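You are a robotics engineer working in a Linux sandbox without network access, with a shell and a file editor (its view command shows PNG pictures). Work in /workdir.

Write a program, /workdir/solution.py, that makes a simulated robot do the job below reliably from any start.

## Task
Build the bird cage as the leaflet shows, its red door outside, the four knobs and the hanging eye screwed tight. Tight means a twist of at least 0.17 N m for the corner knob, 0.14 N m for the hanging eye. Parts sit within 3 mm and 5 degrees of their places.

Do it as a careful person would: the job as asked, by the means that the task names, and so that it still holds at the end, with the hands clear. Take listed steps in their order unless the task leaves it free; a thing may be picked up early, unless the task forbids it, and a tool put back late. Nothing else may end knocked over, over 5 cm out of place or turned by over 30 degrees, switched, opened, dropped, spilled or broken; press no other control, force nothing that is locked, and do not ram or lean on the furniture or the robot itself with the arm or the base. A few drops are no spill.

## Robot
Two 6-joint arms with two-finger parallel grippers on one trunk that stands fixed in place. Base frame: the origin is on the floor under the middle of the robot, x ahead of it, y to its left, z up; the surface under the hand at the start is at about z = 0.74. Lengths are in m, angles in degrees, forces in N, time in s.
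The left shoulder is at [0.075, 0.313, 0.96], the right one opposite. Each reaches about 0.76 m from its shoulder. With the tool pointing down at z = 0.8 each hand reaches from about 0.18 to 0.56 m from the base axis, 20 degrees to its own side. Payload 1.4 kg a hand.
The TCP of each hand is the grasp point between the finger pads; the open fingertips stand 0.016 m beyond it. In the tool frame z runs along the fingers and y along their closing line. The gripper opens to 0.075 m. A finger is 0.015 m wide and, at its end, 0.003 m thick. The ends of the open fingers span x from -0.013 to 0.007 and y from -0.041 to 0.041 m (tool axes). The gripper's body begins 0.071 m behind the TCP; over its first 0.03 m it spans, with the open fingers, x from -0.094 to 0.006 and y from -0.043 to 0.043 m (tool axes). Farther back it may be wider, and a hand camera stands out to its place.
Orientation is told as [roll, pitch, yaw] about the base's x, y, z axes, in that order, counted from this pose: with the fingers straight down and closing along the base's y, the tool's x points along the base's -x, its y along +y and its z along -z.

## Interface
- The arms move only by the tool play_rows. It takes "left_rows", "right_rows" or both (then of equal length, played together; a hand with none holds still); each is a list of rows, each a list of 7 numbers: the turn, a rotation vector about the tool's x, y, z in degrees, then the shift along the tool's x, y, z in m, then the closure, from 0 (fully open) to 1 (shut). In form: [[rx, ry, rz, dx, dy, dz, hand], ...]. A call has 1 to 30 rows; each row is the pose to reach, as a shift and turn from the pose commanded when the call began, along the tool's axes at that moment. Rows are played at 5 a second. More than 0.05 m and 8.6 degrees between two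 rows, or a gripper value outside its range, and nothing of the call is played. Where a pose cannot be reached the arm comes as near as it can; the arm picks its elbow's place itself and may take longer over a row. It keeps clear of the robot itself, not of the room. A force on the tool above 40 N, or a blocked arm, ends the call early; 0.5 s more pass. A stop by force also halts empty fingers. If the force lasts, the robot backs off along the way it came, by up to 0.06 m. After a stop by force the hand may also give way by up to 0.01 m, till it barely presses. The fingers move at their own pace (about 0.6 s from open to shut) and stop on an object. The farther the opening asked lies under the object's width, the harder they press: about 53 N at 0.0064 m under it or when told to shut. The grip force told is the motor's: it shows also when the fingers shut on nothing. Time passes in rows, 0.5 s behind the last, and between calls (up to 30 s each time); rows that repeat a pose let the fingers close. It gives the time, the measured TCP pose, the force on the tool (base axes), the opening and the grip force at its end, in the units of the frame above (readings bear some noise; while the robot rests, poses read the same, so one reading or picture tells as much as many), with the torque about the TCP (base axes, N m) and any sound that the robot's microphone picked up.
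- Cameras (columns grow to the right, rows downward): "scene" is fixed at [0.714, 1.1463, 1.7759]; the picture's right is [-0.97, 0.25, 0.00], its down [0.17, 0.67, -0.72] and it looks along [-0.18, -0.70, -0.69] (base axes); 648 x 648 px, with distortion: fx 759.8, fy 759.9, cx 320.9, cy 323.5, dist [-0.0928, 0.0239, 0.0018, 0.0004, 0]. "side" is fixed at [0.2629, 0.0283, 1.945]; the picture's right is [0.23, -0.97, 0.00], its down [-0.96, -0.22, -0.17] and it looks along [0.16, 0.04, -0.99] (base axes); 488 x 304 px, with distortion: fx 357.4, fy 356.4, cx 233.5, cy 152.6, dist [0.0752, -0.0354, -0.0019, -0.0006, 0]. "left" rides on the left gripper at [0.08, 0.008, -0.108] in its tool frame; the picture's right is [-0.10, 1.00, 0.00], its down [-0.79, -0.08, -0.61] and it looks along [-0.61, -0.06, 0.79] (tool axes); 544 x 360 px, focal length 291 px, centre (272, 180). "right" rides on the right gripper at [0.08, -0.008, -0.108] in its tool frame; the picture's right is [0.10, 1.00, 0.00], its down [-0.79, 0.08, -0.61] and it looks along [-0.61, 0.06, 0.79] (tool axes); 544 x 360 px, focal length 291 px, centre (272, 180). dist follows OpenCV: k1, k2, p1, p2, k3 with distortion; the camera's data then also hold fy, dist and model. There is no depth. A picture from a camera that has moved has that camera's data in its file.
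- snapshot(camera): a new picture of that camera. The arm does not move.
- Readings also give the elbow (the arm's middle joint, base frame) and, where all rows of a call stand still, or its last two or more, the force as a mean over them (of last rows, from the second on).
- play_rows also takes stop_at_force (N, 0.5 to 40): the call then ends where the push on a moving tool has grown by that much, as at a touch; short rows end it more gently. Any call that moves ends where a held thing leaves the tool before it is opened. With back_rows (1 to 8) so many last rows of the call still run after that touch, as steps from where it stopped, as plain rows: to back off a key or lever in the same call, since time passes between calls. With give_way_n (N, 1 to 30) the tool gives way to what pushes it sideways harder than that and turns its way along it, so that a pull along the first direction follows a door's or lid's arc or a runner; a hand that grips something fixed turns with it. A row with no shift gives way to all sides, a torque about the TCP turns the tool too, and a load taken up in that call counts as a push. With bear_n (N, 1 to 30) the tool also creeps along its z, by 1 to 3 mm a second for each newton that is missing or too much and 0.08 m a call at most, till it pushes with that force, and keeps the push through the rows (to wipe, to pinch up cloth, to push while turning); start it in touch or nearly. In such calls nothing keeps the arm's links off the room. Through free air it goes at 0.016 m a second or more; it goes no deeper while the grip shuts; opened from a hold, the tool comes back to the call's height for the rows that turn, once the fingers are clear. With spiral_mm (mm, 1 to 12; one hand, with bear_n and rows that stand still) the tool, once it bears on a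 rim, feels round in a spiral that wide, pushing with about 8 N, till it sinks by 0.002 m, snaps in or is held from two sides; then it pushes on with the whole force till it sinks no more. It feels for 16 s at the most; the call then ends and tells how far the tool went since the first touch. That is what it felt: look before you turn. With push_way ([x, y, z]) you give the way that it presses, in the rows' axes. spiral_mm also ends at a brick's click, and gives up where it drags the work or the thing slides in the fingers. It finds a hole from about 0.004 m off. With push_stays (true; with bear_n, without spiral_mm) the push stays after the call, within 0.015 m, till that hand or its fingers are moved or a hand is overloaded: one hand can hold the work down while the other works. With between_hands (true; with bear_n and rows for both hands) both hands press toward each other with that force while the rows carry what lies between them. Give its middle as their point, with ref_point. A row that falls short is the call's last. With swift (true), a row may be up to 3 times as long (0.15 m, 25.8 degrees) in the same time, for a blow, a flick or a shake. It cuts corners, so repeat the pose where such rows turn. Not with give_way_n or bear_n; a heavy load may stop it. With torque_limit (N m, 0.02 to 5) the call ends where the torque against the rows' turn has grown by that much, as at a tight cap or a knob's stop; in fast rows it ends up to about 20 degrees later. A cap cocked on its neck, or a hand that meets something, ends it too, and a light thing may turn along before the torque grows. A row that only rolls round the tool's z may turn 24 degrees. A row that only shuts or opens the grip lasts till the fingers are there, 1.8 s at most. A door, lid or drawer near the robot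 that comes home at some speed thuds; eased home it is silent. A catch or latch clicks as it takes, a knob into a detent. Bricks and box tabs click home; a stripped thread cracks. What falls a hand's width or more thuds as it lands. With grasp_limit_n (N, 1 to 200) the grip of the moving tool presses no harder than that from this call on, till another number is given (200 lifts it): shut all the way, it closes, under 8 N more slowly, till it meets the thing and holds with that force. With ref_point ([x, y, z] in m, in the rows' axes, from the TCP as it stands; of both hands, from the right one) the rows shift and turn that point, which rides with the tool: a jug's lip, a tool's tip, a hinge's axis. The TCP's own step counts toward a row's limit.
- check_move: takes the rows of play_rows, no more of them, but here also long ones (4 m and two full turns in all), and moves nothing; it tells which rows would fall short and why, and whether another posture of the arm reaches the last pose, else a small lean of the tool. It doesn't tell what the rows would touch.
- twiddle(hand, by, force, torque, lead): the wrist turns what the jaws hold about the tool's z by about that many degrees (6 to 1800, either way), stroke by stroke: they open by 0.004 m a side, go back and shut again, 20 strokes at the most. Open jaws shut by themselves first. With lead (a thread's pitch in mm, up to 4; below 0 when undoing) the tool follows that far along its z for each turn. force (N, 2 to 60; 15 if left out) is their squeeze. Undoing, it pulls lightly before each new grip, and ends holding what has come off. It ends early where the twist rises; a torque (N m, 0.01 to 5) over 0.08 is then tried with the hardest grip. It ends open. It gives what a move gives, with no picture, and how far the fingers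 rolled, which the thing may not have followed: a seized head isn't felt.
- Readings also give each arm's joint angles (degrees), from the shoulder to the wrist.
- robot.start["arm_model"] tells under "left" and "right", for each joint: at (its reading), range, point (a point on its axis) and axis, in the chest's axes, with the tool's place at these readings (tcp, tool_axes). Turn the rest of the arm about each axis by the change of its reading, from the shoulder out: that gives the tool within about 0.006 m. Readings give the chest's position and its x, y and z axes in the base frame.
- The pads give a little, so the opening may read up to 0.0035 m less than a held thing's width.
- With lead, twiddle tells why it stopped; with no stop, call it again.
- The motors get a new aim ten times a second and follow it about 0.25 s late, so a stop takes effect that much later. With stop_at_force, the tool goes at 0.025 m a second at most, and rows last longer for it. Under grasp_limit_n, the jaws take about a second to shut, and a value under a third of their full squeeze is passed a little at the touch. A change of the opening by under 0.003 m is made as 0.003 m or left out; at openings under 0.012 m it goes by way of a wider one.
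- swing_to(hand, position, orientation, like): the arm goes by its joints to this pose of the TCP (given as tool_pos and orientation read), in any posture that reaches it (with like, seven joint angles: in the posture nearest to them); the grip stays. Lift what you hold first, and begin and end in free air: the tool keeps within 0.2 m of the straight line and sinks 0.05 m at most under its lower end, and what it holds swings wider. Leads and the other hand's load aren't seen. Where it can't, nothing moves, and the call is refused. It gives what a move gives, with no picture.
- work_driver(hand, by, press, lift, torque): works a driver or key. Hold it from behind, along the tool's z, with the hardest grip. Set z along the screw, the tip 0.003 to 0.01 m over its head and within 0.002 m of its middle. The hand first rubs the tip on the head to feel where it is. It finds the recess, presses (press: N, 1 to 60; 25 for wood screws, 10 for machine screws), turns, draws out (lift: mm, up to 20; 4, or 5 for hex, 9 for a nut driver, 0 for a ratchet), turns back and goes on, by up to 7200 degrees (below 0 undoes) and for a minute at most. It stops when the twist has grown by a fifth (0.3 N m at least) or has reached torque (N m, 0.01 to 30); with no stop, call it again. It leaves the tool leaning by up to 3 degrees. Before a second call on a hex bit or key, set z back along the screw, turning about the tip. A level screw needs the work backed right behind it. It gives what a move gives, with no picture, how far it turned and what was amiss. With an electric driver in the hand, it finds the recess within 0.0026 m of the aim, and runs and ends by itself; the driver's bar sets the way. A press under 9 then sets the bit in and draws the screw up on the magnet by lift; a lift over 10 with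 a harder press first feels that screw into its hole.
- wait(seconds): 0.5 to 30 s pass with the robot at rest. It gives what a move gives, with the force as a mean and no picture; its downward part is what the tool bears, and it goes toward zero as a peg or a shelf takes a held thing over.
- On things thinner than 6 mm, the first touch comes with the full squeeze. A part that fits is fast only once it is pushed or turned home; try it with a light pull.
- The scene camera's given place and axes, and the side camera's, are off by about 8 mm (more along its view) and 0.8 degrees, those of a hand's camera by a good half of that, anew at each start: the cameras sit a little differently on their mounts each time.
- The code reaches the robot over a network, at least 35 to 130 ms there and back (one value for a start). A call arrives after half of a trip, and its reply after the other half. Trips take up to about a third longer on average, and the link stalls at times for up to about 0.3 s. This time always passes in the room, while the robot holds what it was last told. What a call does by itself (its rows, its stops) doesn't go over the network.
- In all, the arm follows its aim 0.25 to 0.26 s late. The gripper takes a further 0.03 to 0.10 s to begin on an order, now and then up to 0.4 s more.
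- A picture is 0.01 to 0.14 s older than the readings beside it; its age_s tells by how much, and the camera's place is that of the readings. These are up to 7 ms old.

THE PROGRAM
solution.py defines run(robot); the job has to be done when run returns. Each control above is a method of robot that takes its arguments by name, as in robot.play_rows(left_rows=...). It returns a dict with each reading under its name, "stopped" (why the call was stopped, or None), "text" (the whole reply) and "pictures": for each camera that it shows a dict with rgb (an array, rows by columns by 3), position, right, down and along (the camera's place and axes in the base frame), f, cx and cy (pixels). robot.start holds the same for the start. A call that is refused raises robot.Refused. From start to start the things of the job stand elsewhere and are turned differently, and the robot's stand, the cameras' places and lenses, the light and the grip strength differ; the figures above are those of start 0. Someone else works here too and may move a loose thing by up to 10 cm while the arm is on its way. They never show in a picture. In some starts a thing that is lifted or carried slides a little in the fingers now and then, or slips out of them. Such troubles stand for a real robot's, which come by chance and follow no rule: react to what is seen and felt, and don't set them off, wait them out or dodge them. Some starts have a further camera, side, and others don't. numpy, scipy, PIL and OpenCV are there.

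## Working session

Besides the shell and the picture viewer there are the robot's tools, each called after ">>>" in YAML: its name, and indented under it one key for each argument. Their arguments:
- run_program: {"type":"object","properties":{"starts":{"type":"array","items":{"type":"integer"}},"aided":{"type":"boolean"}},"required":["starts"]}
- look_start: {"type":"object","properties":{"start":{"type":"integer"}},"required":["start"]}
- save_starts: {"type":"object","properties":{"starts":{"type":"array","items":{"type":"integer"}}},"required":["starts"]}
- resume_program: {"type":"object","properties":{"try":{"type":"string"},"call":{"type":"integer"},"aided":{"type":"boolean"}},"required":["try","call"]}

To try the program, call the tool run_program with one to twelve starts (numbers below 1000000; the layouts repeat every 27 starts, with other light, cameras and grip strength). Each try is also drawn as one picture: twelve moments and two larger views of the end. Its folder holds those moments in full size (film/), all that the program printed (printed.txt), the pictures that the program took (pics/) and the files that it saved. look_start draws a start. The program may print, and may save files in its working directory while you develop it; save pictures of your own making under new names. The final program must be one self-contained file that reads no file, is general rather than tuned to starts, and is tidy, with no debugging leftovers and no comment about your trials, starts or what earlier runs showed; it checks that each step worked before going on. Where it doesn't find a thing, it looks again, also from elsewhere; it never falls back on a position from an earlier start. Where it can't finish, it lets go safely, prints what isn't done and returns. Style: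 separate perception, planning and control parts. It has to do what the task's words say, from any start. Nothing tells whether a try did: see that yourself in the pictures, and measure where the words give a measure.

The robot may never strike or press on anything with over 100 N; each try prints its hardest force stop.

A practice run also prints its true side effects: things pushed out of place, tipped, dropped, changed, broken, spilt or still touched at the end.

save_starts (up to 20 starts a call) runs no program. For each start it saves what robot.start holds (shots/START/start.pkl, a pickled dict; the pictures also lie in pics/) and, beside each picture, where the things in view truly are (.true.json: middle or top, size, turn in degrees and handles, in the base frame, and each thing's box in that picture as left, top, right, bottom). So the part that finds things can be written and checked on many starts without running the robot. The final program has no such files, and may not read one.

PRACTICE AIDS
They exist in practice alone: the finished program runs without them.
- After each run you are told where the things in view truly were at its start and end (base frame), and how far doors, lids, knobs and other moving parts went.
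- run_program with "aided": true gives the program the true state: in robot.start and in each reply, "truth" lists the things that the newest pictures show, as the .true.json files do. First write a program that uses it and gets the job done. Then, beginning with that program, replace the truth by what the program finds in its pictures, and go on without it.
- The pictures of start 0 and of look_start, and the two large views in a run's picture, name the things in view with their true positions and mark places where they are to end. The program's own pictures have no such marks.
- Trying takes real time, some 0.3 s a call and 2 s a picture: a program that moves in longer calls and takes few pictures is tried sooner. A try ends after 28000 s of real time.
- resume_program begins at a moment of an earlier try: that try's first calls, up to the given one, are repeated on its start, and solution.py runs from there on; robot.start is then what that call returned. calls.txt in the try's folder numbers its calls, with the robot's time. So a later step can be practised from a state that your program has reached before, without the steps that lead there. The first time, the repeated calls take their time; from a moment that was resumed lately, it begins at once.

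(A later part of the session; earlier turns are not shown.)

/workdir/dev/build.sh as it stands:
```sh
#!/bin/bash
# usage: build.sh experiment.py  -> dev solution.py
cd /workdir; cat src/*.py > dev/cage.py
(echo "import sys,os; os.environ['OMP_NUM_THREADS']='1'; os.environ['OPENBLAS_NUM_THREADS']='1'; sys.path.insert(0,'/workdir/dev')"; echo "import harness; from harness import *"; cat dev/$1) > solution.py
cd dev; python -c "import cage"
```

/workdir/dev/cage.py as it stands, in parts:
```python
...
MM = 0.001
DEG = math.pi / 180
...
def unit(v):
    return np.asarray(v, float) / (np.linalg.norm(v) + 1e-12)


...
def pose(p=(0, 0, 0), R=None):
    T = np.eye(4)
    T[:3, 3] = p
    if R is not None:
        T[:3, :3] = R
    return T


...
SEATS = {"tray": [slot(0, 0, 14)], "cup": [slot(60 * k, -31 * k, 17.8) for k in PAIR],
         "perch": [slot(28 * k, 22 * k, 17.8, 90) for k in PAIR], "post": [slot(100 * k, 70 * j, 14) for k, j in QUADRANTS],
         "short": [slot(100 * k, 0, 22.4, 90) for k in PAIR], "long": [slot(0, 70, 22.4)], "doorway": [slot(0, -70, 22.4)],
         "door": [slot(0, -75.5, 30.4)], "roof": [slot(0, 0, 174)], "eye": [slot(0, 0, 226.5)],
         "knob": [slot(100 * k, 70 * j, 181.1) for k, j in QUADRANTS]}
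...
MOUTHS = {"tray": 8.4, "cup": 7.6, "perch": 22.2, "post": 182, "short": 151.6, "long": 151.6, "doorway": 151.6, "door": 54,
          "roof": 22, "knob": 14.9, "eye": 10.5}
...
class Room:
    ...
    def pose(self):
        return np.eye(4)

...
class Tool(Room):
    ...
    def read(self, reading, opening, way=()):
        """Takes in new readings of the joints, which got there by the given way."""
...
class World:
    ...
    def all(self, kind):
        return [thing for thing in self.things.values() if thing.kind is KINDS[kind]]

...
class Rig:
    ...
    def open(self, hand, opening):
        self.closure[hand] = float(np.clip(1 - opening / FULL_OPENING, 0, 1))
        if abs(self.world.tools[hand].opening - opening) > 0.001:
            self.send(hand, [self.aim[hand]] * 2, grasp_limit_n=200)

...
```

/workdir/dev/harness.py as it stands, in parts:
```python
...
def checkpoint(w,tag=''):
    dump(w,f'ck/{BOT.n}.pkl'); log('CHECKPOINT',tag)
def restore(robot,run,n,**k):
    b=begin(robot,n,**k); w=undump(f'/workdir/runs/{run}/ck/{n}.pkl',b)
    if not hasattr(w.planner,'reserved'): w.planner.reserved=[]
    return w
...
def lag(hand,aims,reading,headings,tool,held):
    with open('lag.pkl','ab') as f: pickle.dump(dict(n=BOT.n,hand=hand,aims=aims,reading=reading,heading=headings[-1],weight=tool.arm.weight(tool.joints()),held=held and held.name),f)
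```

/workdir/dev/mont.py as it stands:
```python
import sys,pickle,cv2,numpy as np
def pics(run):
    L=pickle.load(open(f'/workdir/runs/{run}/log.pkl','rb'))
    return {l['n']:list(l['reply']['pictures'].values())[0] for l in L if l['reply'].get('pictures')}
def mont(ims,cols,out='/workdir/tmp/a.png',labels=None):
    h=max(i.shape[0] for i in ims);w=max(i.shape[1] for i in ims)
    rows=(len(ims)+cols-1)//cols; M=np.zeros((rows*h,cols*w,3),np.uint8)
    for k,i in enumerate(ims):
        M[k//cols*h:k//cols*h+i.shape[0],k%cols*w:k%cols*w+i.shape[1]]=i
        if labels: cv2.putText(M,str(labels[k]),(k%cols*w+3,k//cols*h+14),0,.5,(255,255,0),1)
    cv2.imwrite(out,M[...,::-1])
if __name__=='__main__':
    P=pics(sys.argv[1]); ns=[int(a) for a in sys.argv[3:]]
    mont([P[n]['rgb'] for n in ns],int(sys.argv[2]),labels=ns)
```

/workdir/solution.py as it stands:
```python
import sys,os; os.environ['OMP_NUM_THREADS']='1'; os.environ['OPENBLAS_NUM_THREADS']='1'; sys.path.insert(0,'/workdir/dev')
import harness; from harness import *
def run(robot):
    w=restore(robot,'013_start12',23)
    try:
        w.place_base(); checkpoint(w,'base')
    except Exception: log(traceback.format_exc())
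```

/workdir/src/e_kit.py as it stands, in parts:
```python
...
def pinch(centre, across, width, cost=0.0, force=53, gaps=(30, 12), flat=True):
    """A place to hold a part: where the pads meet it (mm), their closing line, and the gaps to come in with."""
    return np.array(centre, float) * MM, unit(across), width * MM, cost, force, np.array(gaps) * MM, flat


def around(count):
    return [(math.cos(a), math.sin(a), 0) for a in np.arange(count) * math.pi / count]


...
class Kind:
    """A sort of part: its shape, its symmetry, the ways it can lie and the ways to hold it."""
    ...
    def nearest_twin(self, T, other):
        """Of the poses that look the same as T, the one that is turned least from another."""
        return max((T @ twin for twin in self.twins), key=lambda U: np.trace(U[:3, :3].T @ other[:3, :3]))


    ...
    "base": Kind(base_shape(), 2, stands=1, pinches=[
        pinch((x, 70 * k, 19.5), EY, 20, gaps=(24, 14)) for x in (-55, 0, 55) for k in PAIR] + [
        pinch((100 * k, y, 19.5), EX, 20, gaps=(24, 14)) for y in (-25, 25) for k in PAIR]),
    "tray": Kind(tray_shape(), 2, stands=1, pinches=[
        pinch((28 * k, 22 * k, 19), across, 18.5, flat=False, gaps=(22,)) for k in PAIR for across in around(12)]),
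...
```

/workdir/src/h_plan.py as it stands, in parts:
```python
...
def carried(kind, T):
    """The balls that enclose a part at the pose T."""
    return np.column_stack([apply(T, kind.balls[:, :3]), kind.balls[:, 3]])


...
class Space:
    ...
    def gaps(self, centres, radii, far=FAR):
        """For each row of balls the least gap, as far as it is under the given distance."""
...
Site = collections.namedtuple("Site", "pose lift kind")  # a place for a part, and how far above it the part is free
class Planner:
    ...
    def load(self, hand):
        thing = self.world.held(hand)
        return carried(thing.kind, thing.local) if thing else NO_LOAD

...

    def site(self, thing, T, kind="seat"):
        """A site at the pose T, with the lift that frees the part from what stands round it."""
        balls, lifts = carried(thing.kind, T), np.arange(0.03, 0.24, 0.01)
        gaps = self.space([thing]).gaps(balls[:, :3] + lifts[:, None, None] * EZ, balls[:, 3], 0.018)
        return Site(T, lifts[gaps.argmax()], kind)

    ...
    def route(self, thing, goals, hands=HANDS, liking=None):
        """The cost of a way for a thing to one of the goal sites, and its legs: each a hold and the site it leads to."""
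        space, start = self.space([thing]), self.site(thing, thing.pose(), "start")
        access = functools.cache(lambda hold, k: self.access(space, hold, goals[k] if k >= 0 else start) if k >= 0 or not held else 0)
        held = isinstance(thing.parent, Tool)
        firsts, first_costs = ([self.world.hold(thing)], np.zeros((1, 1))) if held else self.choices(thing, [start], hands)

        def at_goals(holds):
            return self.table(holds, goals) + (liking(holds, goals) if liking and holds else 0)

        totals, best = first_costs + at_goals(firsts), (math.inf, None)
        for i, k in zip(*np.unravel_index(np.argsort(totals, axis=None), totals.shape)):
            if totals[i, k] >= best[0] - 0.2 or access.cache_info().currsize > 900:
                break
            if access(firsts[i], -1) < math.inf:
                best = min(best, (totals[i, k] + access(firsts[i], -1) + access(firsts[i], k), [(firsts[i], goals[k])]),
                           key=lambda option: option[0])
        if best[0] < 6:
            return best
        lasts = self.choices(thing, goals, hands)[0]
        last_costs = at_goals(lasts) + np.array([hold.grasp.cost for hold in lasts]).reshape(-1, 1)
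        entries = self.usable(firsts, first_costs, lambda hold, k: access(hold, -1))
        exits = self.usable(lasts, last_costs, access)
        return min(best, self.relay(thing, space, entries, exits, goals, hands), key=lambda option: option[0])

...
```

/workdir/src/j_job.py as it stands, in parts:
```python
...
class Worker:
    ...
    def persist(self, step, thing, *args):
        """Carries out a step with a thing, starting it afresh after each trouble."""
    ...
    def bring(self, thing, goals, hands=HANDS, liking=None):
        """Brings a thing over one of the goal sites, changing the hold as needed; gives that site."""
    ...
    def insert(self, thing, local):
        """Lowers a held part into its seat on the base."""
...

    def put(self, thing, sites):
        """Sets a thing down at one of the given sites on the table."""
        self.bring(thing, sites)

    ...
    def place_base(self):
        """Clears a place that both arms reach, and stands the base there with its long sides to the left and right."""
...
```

>>> resume_program:
  try: "013_start12"
  call: 23

```text
start 12: the program ran to its end; ended at 123 s after 38 calls; force stops 0; side effects: none; picture: runs/015_start12/film.png
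truly, at the start (base frame, m): cage base middle [0.512, 0.052, 0.838], turned 167.0 degrees; cage floor insert middle [0.317, -0.303, 0.753], turned -80.0 degrees; short cage panel middle [0.4, 0.33, 0.823], turned -90.0 degrees; short cage panel middle [0.46, 0.33, 0.823], turned -90.0 degrees; doorway cage panel middle [0.515, 0.33, 0.823], turned -90.0 degrees; long cage panel middle [0.58, 0.33, 0.823], turned -90.0 degrees; cage door middle [0.378, 0.211, 0.75], turned 161.0 degrees; corner post middle [0.33, 0.415, 0.828], turned -90.0 degrees; corner post middle [0.33, 0.358, 0.828], turned -90.0 degrees; corner post middle [0.33, 0.301, 0.828], turned -90.0 degrees; corner post middle [0.33, 0.244, 0.828], turned -90.0 degrees; perch middle [0.38, 0.478, 0.787], turned -90.0 degrees; seed cup middle [0.497, -0.413, 0.755], turned 175.0 degrees; perch middle [0.46, 0.478, 0.787], turned -90.0 degrees; seed cup middle [0.443, -0.418, 0.755], turned -24.0 degrees; cage roof middle [0.542, -0.224, 0.771], turned -76.0 degrees
truly, at the end (base frame, m): cage base middle [0.512, 0.052, 0.838], turned 167.0 degrees; cage floor insert middle [0.317, -0.303, 0.753], turned -80.0 degrees; short cage panel middle [0.4, 0.33, 0.823], turned -90.0 degrees; short cage panel middle [0.46, 0.33, 0.823], turned -90.0 degrees; doorway cage panel middle [0.515, 0.33, 0.823], turned -90.0 degrees; long cage panel middle [0.58, 0.33, 0.823], turned -90.0 degrees; cage door middle [0.378, 0.211, 0.75], turned 161.0 degrees; corner post middle [0.33, 0.415, 0.828], turned -90.0 degrees; corner post middle [0.33, 0.358, 0.828], turned -90.0 degrees; corner post middle [0.33, 0.301, 0.828], turned -90.0 degrees; corner post middle [0.33, 0.244, 0.828], turned -90.0 degrees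; perch middle [0.38, 0.478, 0.787], turned -90.0 degrees; seed cup middle [0.497, -0.413, 0.755], turned 175.0 degrees; perch middle [0.46, 0.478, 0.787], turned -90.0 degrees; seed cup middle [0.443, -0.418, 0.755], turned -24.0 degrees; cage roof middle [0.542, -0.224, 0.771], turned -76.0 degrees
```

```bash
/workdir/dev/L
```

```text
[23 0s 1r] route knob 3 3.8 l[0,0,9]p15>table
[26 62s 4r] TROUBLE the knob 3 is not where it was
[31 69s 10r] found knob 3 [365.28 105.69 751.  ] [329.48  50.4  740.  ]
[31 69s 10r] route knob 3 2.4 l[0,0,9]p15>table
[35 81s 13r] pick knob 3 [-0.9 -1.1 3.6 | -0.3 -1.9 -0.4]
[37 83s 14r] pick knob 3 [-0.3 0.6 0.2 | -0.5 -0.0 -0.4]
[38 84s 14r] at [0.1 -1.0 -0.2 | -0.1 0.1 0.3]
[39 86s 15r] opening 0.0228 0.021500000000000002
[41 88s 16r] hold knob 3 0.32871114498802473 [2.2 -0.2 -3.4 | 0.3 -0.6 1.6] [4.5 -0.2 -3.6 | 0.2 -0.6 1.5]
[43 90s 17r] hold knob 3 0.44249016301483346 [0.9 0.1 -1.5 | -0.3 0.3 -0.2] [5.4 -0.1 -5.1 | -0.1 -0.3 1.3]
[46 95s 19r] CHECKPOINT knob 3
[46 95s 20r] route eye 1.7 r[0,0,7]p19>table
[49 102s 22r] pick eye [1.3 1.2 1.9 | 0.1 -1.3 0.1]
[51 104s 22r] pick eye [0.6 -0.5 -0.8 | 0.1 -1.3 0.7]
[52 106s 23r] at [1.9 -0.6 0.8 | 0.1 0.3 0.2]
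[53 107s 23r] opening 0.0182 0.0195
[55 109s 25r] hold eye 0.5293642300871285 [-1.4 -0.2 -0.2 | -1.9 -0.1 -0.5] [-0.7 -0.2 -1.8 | -1.9 -0.1 -0.3]
[58 117s 29r] hold eye 0.6870685669131006 [-0.2 -0.0 0.5 | 2.6 -0.9 -0.8] [-0.9 -0.3 -1.3 | 0.8 -0.9 -1.1]
[61 123s 30r] CHECKPOINT eye
[61 123s 31r] Traceback (most recent call last):
  File "solution.py", line 6, in run
    w.place_base(); checkpoint(w,'base')
    ~~~~~~~~~~~~^^
  File "/workdir/dev/cage.py", line 2268, in place_base
    self.persist(self.put, base, [Site(spot @ twin, 0.045, "table") for twin in base.kind.twins])
    ~~~~~~~~~~~~^^^^^^^^^^^^^^^^^^^^^^^^^^^^^^^^^^^^^^^^^^^^^^^^^^^^^^^^^^^^^^^^^^^^^^^^^^^^^^^^^
  File "/workdir/dev/cage.py", line 2093, in persist
    return step(thing, *args)
  File "/workdir/dev/cage.py", line 2246, in put
    self.bring(thing, sites)
    ~~~~~~~~~~^^^^^^^^^^^^^^
  File "/workdir/dev/cage.py", line 2159, in bring
    cost, legs = self.planner.route(thing, goals, hands, liking)
                 ~~~~~~~~~~~~~~~~~~^^^^^^^^^^^^^^^^^^^^^^^^^^^^^
  File "/workdir/dev/cage.py", line 1687, in route
    firsts, first_costs = ([self.world.hold(thing)], np.zeros((1, 1))) if held else self.choices(thing, [start], hands)
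                                                                                    ~~~~~~~~~~~~^^^^^^^^^^^^^^^^^^^^^^^
  File "/workdir/dev/cage.py", line 1668, in choices
    cost = self.reach(hand, thing.kind.grasps, sites) + np.array([grasp.cost for grasp in thing.kind.grasps])[:, None]
           ~~~~~~~~~~^^^^^^^^^^^^^^^^^^^^^^^^^^^^^^^^
  File "/workdir/dev/cage.py", line 1633, in reach
    tools = np.array([site.pose for site in sites]) @ np.array([grasp.tool for grasp in grasps])[:, None]
            ~~~~~~~~~~~~~~~~~~~~~~~~~~~~~~~~~~~~~~~~^~~~~~~~~~~~~~~~~~~~~~~~~~~~~~~~~~~~~~~~~~~~~~~~~~~~~
ValueError: matmul: Input operand 1 has a mismatch in its core dimension 0, with gufunc signature (n?,k),(k,m?)->(n?,m?) (size 0 is different from 4)
```

```bash
cd /workdir; python - <<'E'
p='src/e_kit.py'; s=open(p).read()
a=s.index('        pinch((x, 70 * k, 19.5)'); b=s.index('    "tray": Kind(')
s=s[:a]+'''        pinch((100 * k, 70 * j, z), across, 4, 2 * (1 - abs(unit((100 * k, 70 * j, 0)) @ across)), flat=False, gaps=(26,))
        for k, j in QUADRANTS for z in (70, 110) for across in around(8)]),
'''+s[b:]
open(p,'w').write(s)
E
cat > dev/x3.py <<'E'
def run(robot):
    w=restore(robot,'015_start12',61)
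    try:
        w.place_base(); checkpoint(w,'base')
    except Exception: log(traceback.format_exc())
E
cd dev; ./build.sh x3.py; tail -2 ../runs/015_start12/calls.txt
```

```text
60 121.0 s play_rows
61 122.7 s play_rows
```

>>> resume_program:
  try: "015_start12"
  call: 61

```text
start 12: the program ran to its end; ended at 148 s after 15 calls; force stops 0; side effects: none; picture: runs/016_start12/film.png
truly, at the start (base frame, m): cage base middle [0.512, 0.052, 0.838], turned 167.0 degrees; cage floor insert middle [0.317, -0.303, 0.753], turned -80.0 degrees; short cage panel middle [0.4, 0.33, 0.823], turned -90.0 degrees; short cage panel middle [0.46, 0.33, 0.823], turned -90.0 degrees; doorway cage panel middle [0.515, 0.33, 0.823], turned -90.0 degrees; long cage panel middle [0.58, 0.33, 0.823], turned -90.0 degrees; cage door middle [0.378, 0.211, 0.75], turned 161.0 degrees; corner post middle [0.33, 0.415, 0.828], turned -90.0 degrees; corner post middle [0.33, 0.358, 0.828], turned -90.0 degrees; corner post middle [0.33, 0.301, 0.828], turned -90.0 degrees; corner post middle [0.33, 0.244, 0.828], turned -90.0 degrees; perch middle [0.38, 0.478, 0.787], turned -90.0 degrees; seed cup middle [0.497, -0.413, 0.755], turned 175.0 degrees; perch middle [0.46, 0.478, 0.787], turned -90.0 degrees; seed cup middle [0.443, -0.418, 0.755], turned -24.0 degrees; cage roof middle [0.542, -0.224, 0.771], turned -76.0 degrees
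truly, at the end (base frame, m): cage base middle [0.384, 0.018, 0.838], turned 176.0 degrees; cage floor insert middle [0.317, -0.303, 0.753], turned -80.0 degrees; short cage panel middle [0.4, 0.33, 0.823], turned -90.0 degrees; short cage panel middle [0.46, 0.33, 0.823], turned -90.0 degrees; doorway cage panel middle [0.515, 0.33, 0.823], turned -90.0 degrees; long cage panel middle [0.58, 0.33, 0.823], turned -90.0 degrees; cage door middle [0.378, 0.211, 0.75], turned 161.0 degrees; corner post middle [0.33, 0.415, 0.828], turned -90.0 degrees; corner post middle [0.33, 0.358, 0.828], turned -90.0 degrees; corner post middle [0.33, 0.301, 0.828], turned -90.0 degrees; corner post middle [0.33, 0.244, 0.828], turned -90.0 degrees; perch middle [0.38, 0.478, 0.787], turned -90.0 degrees; seed cup middle [0.497, -0.413, 0.755], turned 175.0 degrees; perch middle [0.46, 0.478, 0.787], turned -90.0 degrees; seed cup middle [0.443, -0.418, 0.755], turned -24.0 degrees; cage roof middle [0.542, -0.224, 0.771], turned -76.0 degrees
```

```bash
/workdir/dev/L
```

```text
[61 0s 1r] route base 0.3 l[100,70,110]p45>table
[65 133s 4r] pick base [0.1 0.4 0.1 | 0.1 0.0 0.4]
[67 135s 5r] pick base [0.9 -1.2 -0.3 | -0.3 -0.3 -0.0]
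[68 137s 5r] at [-1.1 0.2 1.1 | 0.1 0.2 -0.1]
[69 138s 6r] opening 0.0043 0.004
[71 140s 7r] hold base 0.7233359336708143 [-6.9 1.1 8.2 | 2.6 -1.6 2.3] [-5.0 1.0 7.8 | 2.6 -1.4 2.3]
[73 143s 8r] hold base 0.20344168268549634 [-0.4 -1.1 1.8 | 0.9 -0.1 0.0] [-5.4 -0.1 9.6 | 3.5 -1.5 2.3]
[75 147s 10r] NOTE left hand out of reach, approached as far as the arm can row 1 (row 1: the arm can't take that pose from this posture; short by 0.0 m and 3.0 degrees)
[76 148s 10r] CHECKPOINT base
```

```bash
cd /workdir; python - <<'E'
p='src/j_job.py'; s=open(p).read()
s=s.replace('''    def put(self, thing, sites):''','''    def fit(self, thing, seats):
        """Takes a part to one of the given seats on the base and puts it in."""
        base, mouth = self.things["base"], MOUTHS[thing.name.split()[0]] * MM
        seats = [seat @ twin for seat in seats for twin in thing.kind.twins[::max(len(thing.kind.twins) // 4, 1)]]
        goals = [self.planner.site(thing, base.pose() @ seat, mouth + 0.028) for seat in seats]
        site = self.bring(thing, goals)
        self.insert(thing, next(seat for seat, goal in zip(seats, goals) if goal is site))

    def free_seats(self, kind):
        """The seats for a kind that are still empty, the farthest from the left arm first."""
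        taken = [thing.local[:2, 3] for thing in self.world.all(kind) if thing.fitted]
        seats = [seat for seat in SEATS[kind] if all(np.linalg.norm(seat[:2, 3] - place) > 0.02 for place in taken)]
        return sorted(seats, key=lambda seat: -np.linalg.norm((self.things["base"].pose() @ seat)[:2, 3] - (0.06, 0.3)))

    def put(self, thing, sites):''')
s=s.replace("""        self.persist(self.put, base, [Site(spot @ twin, 0.045, "table") for twin in base.kind.twins])
""","""        self.persist(self.put, base, [Site(spot @ twin, 0.045, "table") for twin in base.kind.twins])
        base.local = base.kind.nearest_twin(base.local, spot)
""")
open(p,'w').write(s)
p='src/h_plan.py'; s=open(p).read()
s=s.replace('''    def site(self, thing, T, kind="seat"):
        """A site at the pose T, with the lift that frees the part from what stands round it."""
        balls, lifts = carried(thing.kind, T), np.arange(0.03, 0.24, 0.01)''','''    def site(self, thing, T, least=0.03):
        """A site at the pose T, with the lift that frees the part from what stands round it."""
        balls, lifts = carried(thing.kind, T), np.arange(least, 0.24, 0.01)''').replace("lifts[gaps.argmax()], kind)",'lifts[gaps.argmax()], "seat")').replace('self.site(thing, thing.pose(), "start")','self.site(thing, thing.pose())')
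open(p,'w').write(s)
E
cat > dev/x2.py <<'E'
def run(robot):
    w=restore(robot,'016_start12',76)
    try:
        for n in ('tray','cup 1','cup 2','perch 1','perch 2','post 1'):
            w.persist(w.fit,w.things[n],w.free_seats(n.split()[0])[:1]); checkpoint(w,n)
    except Exception: log(traceback.format_exc())
E
cd dev; ./build.sh x2.py
```

```text
(no output)
```

>>> resume_program:
  try: "016_start12"
  call: 76

```text
start 12: the program ran to its end; ended at 398 s after 153 calls; force stops 0; side effects: cg perch1 is still touched; picture: runs/017_start12/film.png
truly, at the start (base frame, m): cage base middle [0.512, 0.052, 0.838], turned 167.0 degrees; cage floor insert middle [0.317, -0.303, 0.753], turned -80.0 degrees; short cage panel middle [0.4, 0.33, 0.823], turned -90.0 degrees; short cage panel middle [0.46, 0.33, 0.823], turned -90.0 degrees; doorway cage panel middle [0.515, 0.33, 0.823], turned -90.0 degrees; long cage panel middle [0.58, 0.33, 0.823], turned -90.0 degrees; cage door middle [0.378, 0.211, 0.75], turned 161.0 degrees; corner post middle [0.33, 0.415, 0.828], turned -90.0 degrees; corner post middle [0.33, 0.358, 0.828], turned -90.0 degrees; corner post middle [0.33, 0.301, 0.828], turned -90.0 degrees; corner post middle [0.33, 0.244, 0.828], turned -90.0 degrees; perch middle [0.38, 0.478, 0.787], turned -90.0 degrees; seed cup middle [0.497, -0.413, 0.755], turned 175.0 degrees; perch middle [0.46, 0.478, 0.787], turned -90.0 degrees; seed cup middle [0.443, -0.418, 0.755], turned -24.0 degrees; cage roof middle [0.542, -0.224, 0.771], turned -76.0 degrees
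truly, at the end (base frame, m): cage base middle [0.383, 0.018, 0.838], turned 176.0 degrees; cage floor insert middle [0.383, 0.019, 0.768], turned -4.0 degrees; short cage panel middle [0.4, 0.33, 0.823], turned -90.0 degrees; short cage panel middle [0.46, 0.33, 0.823], turned -90.0 degrees; doorway cage panel middle [0.515, 0.33, 0.823], turned -90.0 degrees; long cage panel middle [0.58, 0.33, 0.823], turned -90.0 degrees; cage door middle [0.378, 0.211, 0.75], turned 161.0 degrees; corner post middle [0.33, 0.415, 0.828], turned -90.0 degrees; corner post middle [0.33, 0.358, 0.828], turned -90.0 degrees; corner post middle [0.33, 0.301, 0.828], turned -90.0 degrees; corner post middle [0.33, 0.244, 0.828], turned -90.0 degrees; perch middle [0.377, 0.479, 0.788], turned -94.0 degrees; seed cup middle [0.441, -0.016, 0.774], turned -157.0 degrees; perch middle [0.46, 0.478, 0.787], turned -90.0 degrees; seed cup middle [0.325, 0.054, 0.774], turned 65.0 degrees; cage roof middle [0.542, -0.224, 0.771], turned -76.0 degrees
```

```bash
/workdir/dev/L | sed 's/^\[\([0-9]*\) [0-9]*s /[\1 /' | cut -c1-130 | head -120
```

```text
[76 1r] route tray 0.7 r[-28,-22,19]p15>seat
[79 2r] pick tray [-0.3 -1.2 -0.9 | -0.1 0.3 0.4]
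[81 3r] pick tray [0.3 -1.6 -0.5 | -0.4 -0.0 -0.1]
[82 4r] at [0.1 -0.4 -0.8 | 0.0 -0.2 -0.3]
[83 4r] opening 0.0178 0.0185
[85 5r] hold tray 0.40354107188617283 [-0.3 -0.2 -0.4 | -0.0 -0.2 -0.2] [-0.1 -0.2 -1.4 | 0.0 -0.1 -0.2]
[88 11r] hold tray 0.45801052505781 [-0.4 0.0 0.4 | -0.3 -0.3 -0.0] [-0.5 -0.2 -1.0 | -0.3 -0.4 -0.2]
[89 13r] views 5 [0.44 0.5  0.51 0.52 0.53]
[92 16r] right [4.3 1.5 15.8 | 0.8 -0.5 0.7] [0.2 0.2 0.2 | 0.2 0.1 0.1]
[93 16r] left [4.5 1.7 16.2 | 1.0 -0.5 0.7] [0.2 0.2 0.2 | 0.1 0.1 0.1]
[94 17r] hover [2.3 3.4 10.2 | 0.4 -0.6 -0.0] [ 0.15 -0.02 -0.38 -0.28  0.23  0.09]
[95 18r] right [1.6 4.0 10.1 | 0.4 -0.5 -0.1] [0.2 0.1 0.2 | 0.1 0.1 0.1]
[96 18r] left [1.7 4.0 10.3 | 0.5 -0.5 -0.1] [0.1 0.1 0.2 | 0.1 0.1 0.1]
[97 20r] down [-1.1 -3.5 8.6 | -0.5 0.4 0.1] 0.008400000000000001 [-1.0, -0.8, 3.2]
[98 20r] right [-1.8 -3.9 8.3 | -1.0 0.3 0.2] [0.2 0.2 0.3 | 0.2 0.1 0.1]
[99 21r] left [-1.3 -3.7 8.8 | -0.6 0.3 0.1] [0.2 0.2 0.2 | 0.2 0.1 0.1]
[100 22r] hover [1.3 1.0 11.5 | 0.3 -0.4 0.3] [ 0.03 -0.13  0.09 -0.36  0.18  0.25]
[101 23r] right [1.0 0.9 10.7 | 0.1 -0.5 0.4] [0.2 0.2 0.3 | 0.2 0.1 0.1]
[102 23r] left [1.2 1.0 11.0 | 0.4 -0.4 0.3] [0.2 0.2 0.2 | 0.2 0.1 0.1]
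[103 25r] down [0.9 -0.6 8.4 | 0.1 0.1 -0.2] 0.008400000000000001 [0.8, -1.1, 3.9]
[104 25r] right [0.4 -1.2 8.5 | -0.4 0.0 -0.0] [0.2 0.2 0.3 | 0.2 0.1 0.1]
[105 26r] left [0.6 -0.9 8.8 | -0.1 0.1 -0.1] [0.1 0.2 0.2 | 0.2 0.1 0.1]
[106 27r] hover [0.7 0.1 11.8 | 0.2 0.1 -0.2] [-0.17 -0.08  0.01 -0.09 -0.26 -0.29]
[107 28r] right [0.4 0.0 11.2 | 0.1 -0.0 0.1] [0.2 0.2 0.3 | 0.2 0.1 0.1]
[108 28r] left [0.5 0.1 11.4 | 0.5 0.1 -0.1] [0.2 0.2 0.2 | 0.2 0.1 0.1]
[109 29r] down [1.0 -0.1 8.1 | -0.0 -0.2 0.0] 0.008400000000000001 [0.4, 0.0, 4.4]
[110 30r] right [0.7 -0.5 7.7 | -0.3 -0.7 0.3] [0.2 0.2 0.3 | 0.2 0.1 0.1]
[111 30r] left [0.9 -0.3 8.0 | 0.1 -0.6 0.2] [0.1 0.2 0.2 | 0.2 0.1 0.1]
[112 31r] hover [0.6 0.1 12.4 | 0.1 -0.2 -0.0] [-0.04 -0.06  0.17 -0.31  0.03 -0.06]
[113 32r] right [0.5 -0.3 11.9 | -0.2 -0.2 0.3] [0.2 0.2 0.3 | 0.2 0.1 0.1]
[114 33r] left [0.8 -0.2 12.3 | 0.2 -0.2 0.2] [0.1 0.1 0.2 | 0.2 0.1 0.1]
[115 34r] down [0.3 0.2 2.1 | 0.0 0.1 -0.1] 0.008400000000000001 [0.4, -1.8, 1.6]
[116 35r] right [-0.2 -0.0 1.4 | -0.0 0.0 0.0] [0.2 0.2 0.3 | 0.3 0.1 0.1]
[117 35r] left [-0.0 0.1 1.6 | 0.4 0.1 -0.1] [0.2 0.2 0.2 | 0.2 0.1 0.1]
[118 36r] bottom [0.0 0.2 1.1 | 0.3 0.1 -0.1] [1.9, 1.6, 4.5]
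[119 36r] right [0.5 -0.1 1.6 | 0.5 -0.1 0.1] [0.2 0.2 0.3 | 0.2 0.1 0.1]
[120 37r] left [0.5 0.1 2.0 | 0.8 -0.2 0.1] [0.2 0.2 0.2 | 0.2 0.1 0.1]
[123 38r] right [0.5 0.1 1.4 | 0.8 -0.2 0.1] [0.3 0.2 0.4 | 0.3 0.1 0.1]
[124 38r] left [0.6 0.2 1.7 | 1.0 -0.3 0.1] [0.2 0.2 0.2 | 0.2 0.1 0.1]
[124 38r] CHECKPOINT tray
[124 39r] route cup 1 1.7 r[0,0,21]p45>seat
[127 42r] pick cup 1 [1.4 1.6 -0.7 | -0.4 0.2 0.8]
[129 43r] pick cup 1 [-0.5 1.2 1.9 | 0.1 0.4 0.4]
[130 43r] at [1.1 0.0 -0.7 | -0.2 -0.1 0.2]
[131 44r] opening 0.031 0.032
[133 45r] hold cup 1 0.5259052568691096 [-0.7 0.4 1.2 | -0.2 -2.1 0.6] [-0.2 0.4 0.2 | -0.2 -1.9 0.5]
[135 49r] hold cup 1 0.3819309332967896 [-0.9 0.2 0.7 | -0.5 -2.0 0.4] [-1.1 0.6 0.9 | -0.7 -4.0 0.9]
[136 50r] views 1 [0.98]
[138 51r] right [0.6 2.5 19.3 | -0.2 0.6 -0.9] [0.5 0.5 0.3 | 0.5 0.5 2.8]
[139 52r] left [1.4 3.6 19.8 | 0.1 0.5 0.4] [0.2 0.2 0.2 | 0.4 0.4 2.5]
[140 53r] hover [2.3 1.2 9.9 | 0.2 -0.1 0.0] [-0.12  0.08 -0.56  0.31 -0.12 -0.04]
[141 54r] right [2.2 1.2 9.8 | 0.1 0.0 0.2] [0.2 0.2 0.1 | 0.4 0.3 2.4]
[142 54r] left [2.3 1.4 9.9 | 0.3 0.1 0.5] [0.2 0.2 0.1 | 0.4 0.3 2.2]
[143 56r] down [-1.1 -0.8 4.5 | 0.1 0.2 0.0] 0.0076 [0.1, -1.6, 3.2]
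[144 56r] right [-0.7 -0.0 4.0 | 0.8 -0.7 0.1] [0.4 0.4 0.2 | 0.6 0.5 2.4]
[145 57r] left [-0.7 -0.1 3.9 | 0.7 -0.4 0.4] [0.3 0.3 0.2 | 0.6 0.4 2.2]
[146 57r] bottom [-1.3 -0.8 1.4 | 0.2 -0.3 -0.0] [-0.4, -0.4, 5.9]
[147 58r] right [-1.4 -0.7 1.0 | 0.3 -0.7 0.0] [0.4 0.5 0.2 | 0.7 0.6 2.4]
[148 58r] left [-1.2 -0.7 1.0 | 0.3 -0.2 0.2] [0.3 0.3 0.2 | 0.7 0.5 2.3]
[151 59r] right [-1.0 -0.1 0.9 | 2.0 -0.2 0.2] [0.7 0.7 0.4 | 0.7 1.0 2.6]
[152 60r] left [-1.1 -0.1 0.9 | 1.8 0.2 0.5] [0.3 0.3 0.2 | 0.6 0.5 2.3]
[152 60r] CHECKPOINT cup 1
[152 61r] route cup 2 1.5 r[0,0,21]p30>seat
[154 62r] pick cup 2 [0.6 0.1 0.9 | -0.4 0.3 -0.7]
[156 63r] pick cup 2 [2.9 0.1 2.6 | -0.2 -0.6 0.3]
[157 64r] at [-2.2 0.4 -1.0 | 0.1 0.3 0.2]
[158 64r] opening 0.0314 0.032
[160 66r] hold cup 2 0.5663534393768139 [-2.4 0.1 0.1 | -0.6 -1.1 0.4] [-3.9 0.2 -0.4 | -0.6 -1.2 0.5]
[165 84r] hold cup 2 0.3329025375122505 [-0.2 -0.6 -0.2 | 1.7 -0.6 -0.4] [-4.1 -0.4 -0.6 | 1.1 -1.9 0.1]
[166 85r] views 0 []
[167 86r] right [1.4 -0.1 19.7 | -0.0 -0.7 0.1] [0.4 0.5 0.4 | 0.5 0.5 2.4]
[168 87r] hover [0.4 0.2 12.5 | -0.0 -0.2 0.1] [ 0.07  0.14  0.08 -0.31  0.24  0.02]
[169 88r] right [0.8 0.3 12.2 | 0.0 -0.5 0.1] [0.4 0.4 0.3 | 0.5 0.4 2.2]
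[170 89r] down [-1.0 -1.6 3.3 | -0.2 0.4 0.0] 0.0076 [0.5, -0.8, 1.8]
[171 90r] right [-1.6 -1.0 3.1 | 1.1 0.7 -0.0] [0.5 0.5 0.4 | 0.6 0.6 2.4]
[172 91r] bottom [-0.9 -2.2 0.3 | 0.1 0.4 -0.1] [0.0, 1.3, 4.0]
[173 91r] right [-1.2 -2.1 0.4 | 0.3 0.6 -0.1] [0.5 0.6 0.4 | 0.8 0.6 2.5]
[176 93r] right [-0.5 -1.6 -0.8 | 0.5 0.7 -0.0] [0.8 0.8 0.7 | 0.9 1.0 2.7]
[176 93r] CHECKPOINT cup 2
[176 93r] route perch 1 0.6 l[0,0,73]p15>seat
[179 95r] pick perch 1 [4.6 20.3 -10.1 | -2.1 -0.8 -2.7]
[181 96r] pick perch 1 [5.1 23.1 -10.8 | -1.6 -0.7 -2.6]
[182 97r] at [4.3 21.4 4.8 | 3.1 -0.4 -1.4]
[183 97r] opening 0.0 0.012
[184 98r] TROUBLE the left hand missed the perch 1
[186 99r] route perch 1 0.6 l[0,0,73]p15>seat
[188 100r] pick perch 1 [4.9 21.9 -12.1 | -1.6 -0.9 -2.2]
[190 101r] pick perch 1 [4.1 21.2 -10.8 | -1.9 -0.7 -2.6]
[191 101r] at [2.9 21.8 4.4 | 2.7 -0.1 -1.2]
[192 102r] opening 0.0 0.012
[193 102r] TROUBLE the left hand missed the perch 1
[195 104r] route perch 1 0.5 l[0,0,73]p15>seat
[197 105r] pick perch 1 [5.1 20.5 -12.9 | -2.2 -0.9 -2.4]
[199 106r] pick perch 1 [5.0 21.5 -11.7 | -2.2 -1.0 -2.6]
[200 106r] at [4.0 21.4 4.1 | 3.1 -0.3 -1.4]
[201 107r] opening 0.0 0.012
[202 107r] TROUBLE the left hand missed the perch 1
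[204 109r] route perch 1 0.5 l[0,0,73]p15>seat
[206 109r] pick perch 1 [4.5 21.4 -12.3 | -2.1 -1.1 -2.5]
[208 111r] pick perch 1 [4.9 21.4 -11.1 | -2.0 -0.8 -2.8]
[209 111r] at [2.7 21.3 4.4 | 2.9 0.1 -1.4]
[210 112r] opening 0.0 0.012
[211 112r] TROUBLE the left hand missed the perch 1
[213 113r] route perch 1 0.5 l[0,0,73]p15>seat
[215 114r] pick perch 1 [4.5 20.7 -12.9 | -2.1 -0.7 -2.4]
[217 115r] pick perch 1 [4.9 21.9 -12.6 | -2.0 -1.0 -2.7]
[218 116r] at [4.8 21.4 5.1 | 2.8 -0.3 -1.3]
[219 116r] opening 0.0 0.012
[220 116r] TROUBLE the left hand missed the perch 1
[222 117r] route perch 1 0.5 l[0,0,73]p15>seat
[224 119r] pick perch 1 [5.0 21.2 -11.9 | -2.1 -0.9 -2.6]
[226 119r] pick perch 1 [5.4 21.6 -11.6 | -2.0 -0.8 -2.6]
[227 120r] at [3.6 21.4 4.7 | 2.9 -0.4 -1.2]
[228 120r] opening 0.0 0.012
[229 121r] TROUBLE the left hand missed the perch 1
[229 121r] Traceback (most recent call last):
  File "solution.py", line 7, in run
    w.persist(w.fit,w.things[n],w.free_seats(n.split()[0])[:1]); checkpoint(w,n)
    ~~~~~~~~~^^^^^^^^^^^^^^^^^^^^^^^^^^^^^^^^^^^^^^^^^^^^^^^^^^
  File "/workdir/dev/cage.py", line 2093, in persist
```

```bash
cd /workdir; grep -A22 '^#178 ' runs/017_start12/trace.txt | cut -c1-200 | grep -v right_; cd dev; cat > t.py <<'E'
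from env import *
f=open('../runs/017_start12/lag.pkl','rb'); L=[]
while 1:
    try: L.append(pickle.load(f))
    except EOFError: break
for l in L:
    if 176<l['n']<186: print(l['n'],l['aims'][-1]/DEG,l['reading']/DEG)
E
python t.py
```

```text
#178 play_rows {'left_rows': 28}
clock: 332.2
left_tool_pos: [0.401, 0.4615, 0.8646]
left_orientation: [0.6, -13.3, 86.6]
left_contact_force: [-0.5, 0.1, 0.5]
left_wrist_torque: [-0.06, 0.02, -0.03]
left_opening: 0.0363
left_grip_force: 0.0
left_joint angles: [-25.8, 26.2, 0.0, 97.7, 50.1, 101.9, 60.2]
left_elbow: [0.183, 0.359, 1.197]
left joints allow a turn about the tool's z of: [190.0, -50.0]
chest position: [0.0001, 0.0001, 0.96]
chest axes: [[1.0, 0.0, 0.0], [0.0, 1.0, 0.0], [0.0, 0.0, 1.0]]
#179 snapshot {'camera': 'left'}

178 [-27.73  20.71 104.26  47.55 102.32  60.99] [-25.82  26.16  97.72  50.08 101.88  60.22]
180 [-29.42  22.41 106.56  42.22 101.32  59.49] [-26.86  28.87  99.79  44.59 101.61  59.55]
182 [-31.99  21.11 112.68  36.02 101.06  58.68] [-28.78  26.45 105.76  36.57  99.59  59.08]
185 [-27.72  21.06 103.02  44.08  99.96  60.7 ] [-25.95  28.02  97.15  46.01  99.51  59.98]
```

```bash
cd /workdir; grep -A14 '^#7[45] ' runs/016_start12/trace.txt | cut -c1-250 | grep -E '^#|left_joint|reach|left_tool|left_or|allow'; cd dev; cat > t.py <<'E'
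from env import *
def load(r):
    f=open(glob.glob(f'../runs/{r}*/lag.pkl')[0],'rb'); L=[]
    while 1:
        try: L.append(pickle.load(f))
        except EOFError: return L
for l in load('016')[-4:]: print(l['n'],l['aims'][-1]/DEG,l['reading']/DEG)
for l in load('017'):
    if l['hand']=='right' and l['n']<125: print(l['n'],len(l['aims']),(l['aims'][-1]-l['reading'])/DEG,l['heading'],(l['aims'][-1]-l['aims'][-min(4,len(l['aims']))])/DEG)
E
python t.py
```

```text
#74 play_rows {'left_rows': 7}
left_tool_pos: [0.2769, -0.0446, 0.8585]
left_orientation: [-1.8, -44.3, -65.6]
left_joint angles: [54.9, 12.1, 0.0, 130.0, -5.7, 80.8, -7.7]
#75 play_rows {'left_rows': 2, 'grasp_limit_n': 200}
left_tool_pos: [0.2749, -0.0458, 0.8592]
left_orientation: [-2.0, -44.4, -65.9]
left_joint angles: [55.1, 12.0, 0.0, 129.9, -5.5, 80.5, -7.8]
left hand out of reach, approached as far as the arm can: row 1 (row 1: the arm can't take that pose from this posture; short by 0.0 m and 3.0 degrees)
70 [ 32.11  19.98 109.12  15.55  55.99 -38.87] [ 31.92  21.9  110.59  16.36  56.59 -38.97]
72 [ 53.57   6.13 124.9    3.99  81.31  -7.75] [ 53.23   8.18 125.84   7.61  79.17  -6.43]
74 [ 54.12  13.39 130.29  -7.63  82.9   -7.93] [ 54.87  12.11 129.92  -5.58  80.75  -7.76]
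76 [ 53.28  -0.44 133.67   3.41  79.21  -9.09] [ 51.37   0.97 132.1    4.51  75.18 -11.14]
78 22 [ 0.35  0.28  0.3  -0.05  0.6   0.42] [ 1.  1.  1. -1.  1.  1.] [ 0.31  1.67  1.99 -1.55  1.16  4.18]
80 6 [-0.26  0.24  0.49 -0.47  0.25 -0.26] [-1.  1.  1. -1.  1. -1.] [-0.81  2.77  0.98 -3.97  0.09 -0.65]
82 5 [-0.37  0.18  0.32 -0.21 -0.24 -0.66] [-1.    1.    1.   -1.    0.16 -1.  ] [-0.99  3.69  0.92 -5.12 -0.31 -1.11]
84 6 [-0.08 -0.86 -0.73  0.41 -0.01 -0.16] [-0.93 -1.   -1.    1.    0.16 -0.93] [ 0.02 -3.31 -1.37  4.65  0.    0.02]
87 30 [ 0.24  0.16 -0.85  0.02 -0.21 -0.55] [ 1.  1. -1.  1. -1. -1.] [ 1.29  3.43 -2.78  5.76 -2.58 -3.85]
89 24 [-0.02  0.19  0.32 -0.7   0.36  0.65] [ 0.37  1.    1.   -1.    1.    1.  ] [-0.01  0.76  0.62 -1.4   0.05  0.06]
94 15 [ 0.32  0.46  0.02 -0.51  0.56  0.38] [ 1.  1.  1. -1.  1.  1.] [ 0.05  0.69  0.45 -1.14  0.07  0.06]
97 17 [ 0.18  1.08  0.56 -0.83  0.49  0.28] [ 1.  1.  1. -1.  1.  1.] [ 0.01  0.73  0.39 -1.12  0.    0.01]
100 15 [ 0.36  0.32  0.26 -0.82  0.63  0.6 ] [ 1.  1.  1. -1.  1.  1.] [ 0.06  0.7   0.44 -1.14  0.07  0.06]
103 17 [ 0.14  1.03  0.65 -1.85  0.37  0.08] [ 1.  1.  1. -1.  1.  1.] [ 0.01  0.73  0.39 -1.12  0.    0.01]
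106 15 [ 0.18  0.32  0.2  -0.69  0.32  0.2 ] [ 1.  1.  1. -1.  1.  1.] [ 0.06  0.7   0.44 -1.14  0.07  0.06]
109 17 [ 0.28  1.02  0.54 -1.81  0.68  0.4 ] [ 1.  1.  1. -1.  1.  1.] [ 0.01  0.74  0.39 -1.12  0.    0.01]
112 15 [ 0.22  0.3   0.35 -0.95  0.46  0.28] [ 1.  1.  1. -1.  1.  1.] [ 0.06  0.71  0.44 -1.14  0.07  0.07]
115 17 [ 0.2   0.37  0.03 -0.53  0.38  0.25] [ 1.  1.  1. -1.  1.  1.] [ 0.01  0.74  0.38 -1.12  0.    0.01]
118 3 [-0.01  0.6   0.67 -1.69 -0.47 -0.11] [ 0.18  1.    1.   -1.   -0.98 -0.03] [-0.31  0.2   0.42 -0.82 -0.8  -0.38]
122 6 [ 0.32 -0.83 -0.55  0.54  0.33  0.41] [ 1.   -1.   -0.61  1.    0.27  1.  ] [ 0.56 -3.6  -0.99  4.01  0.34  0.55]
```

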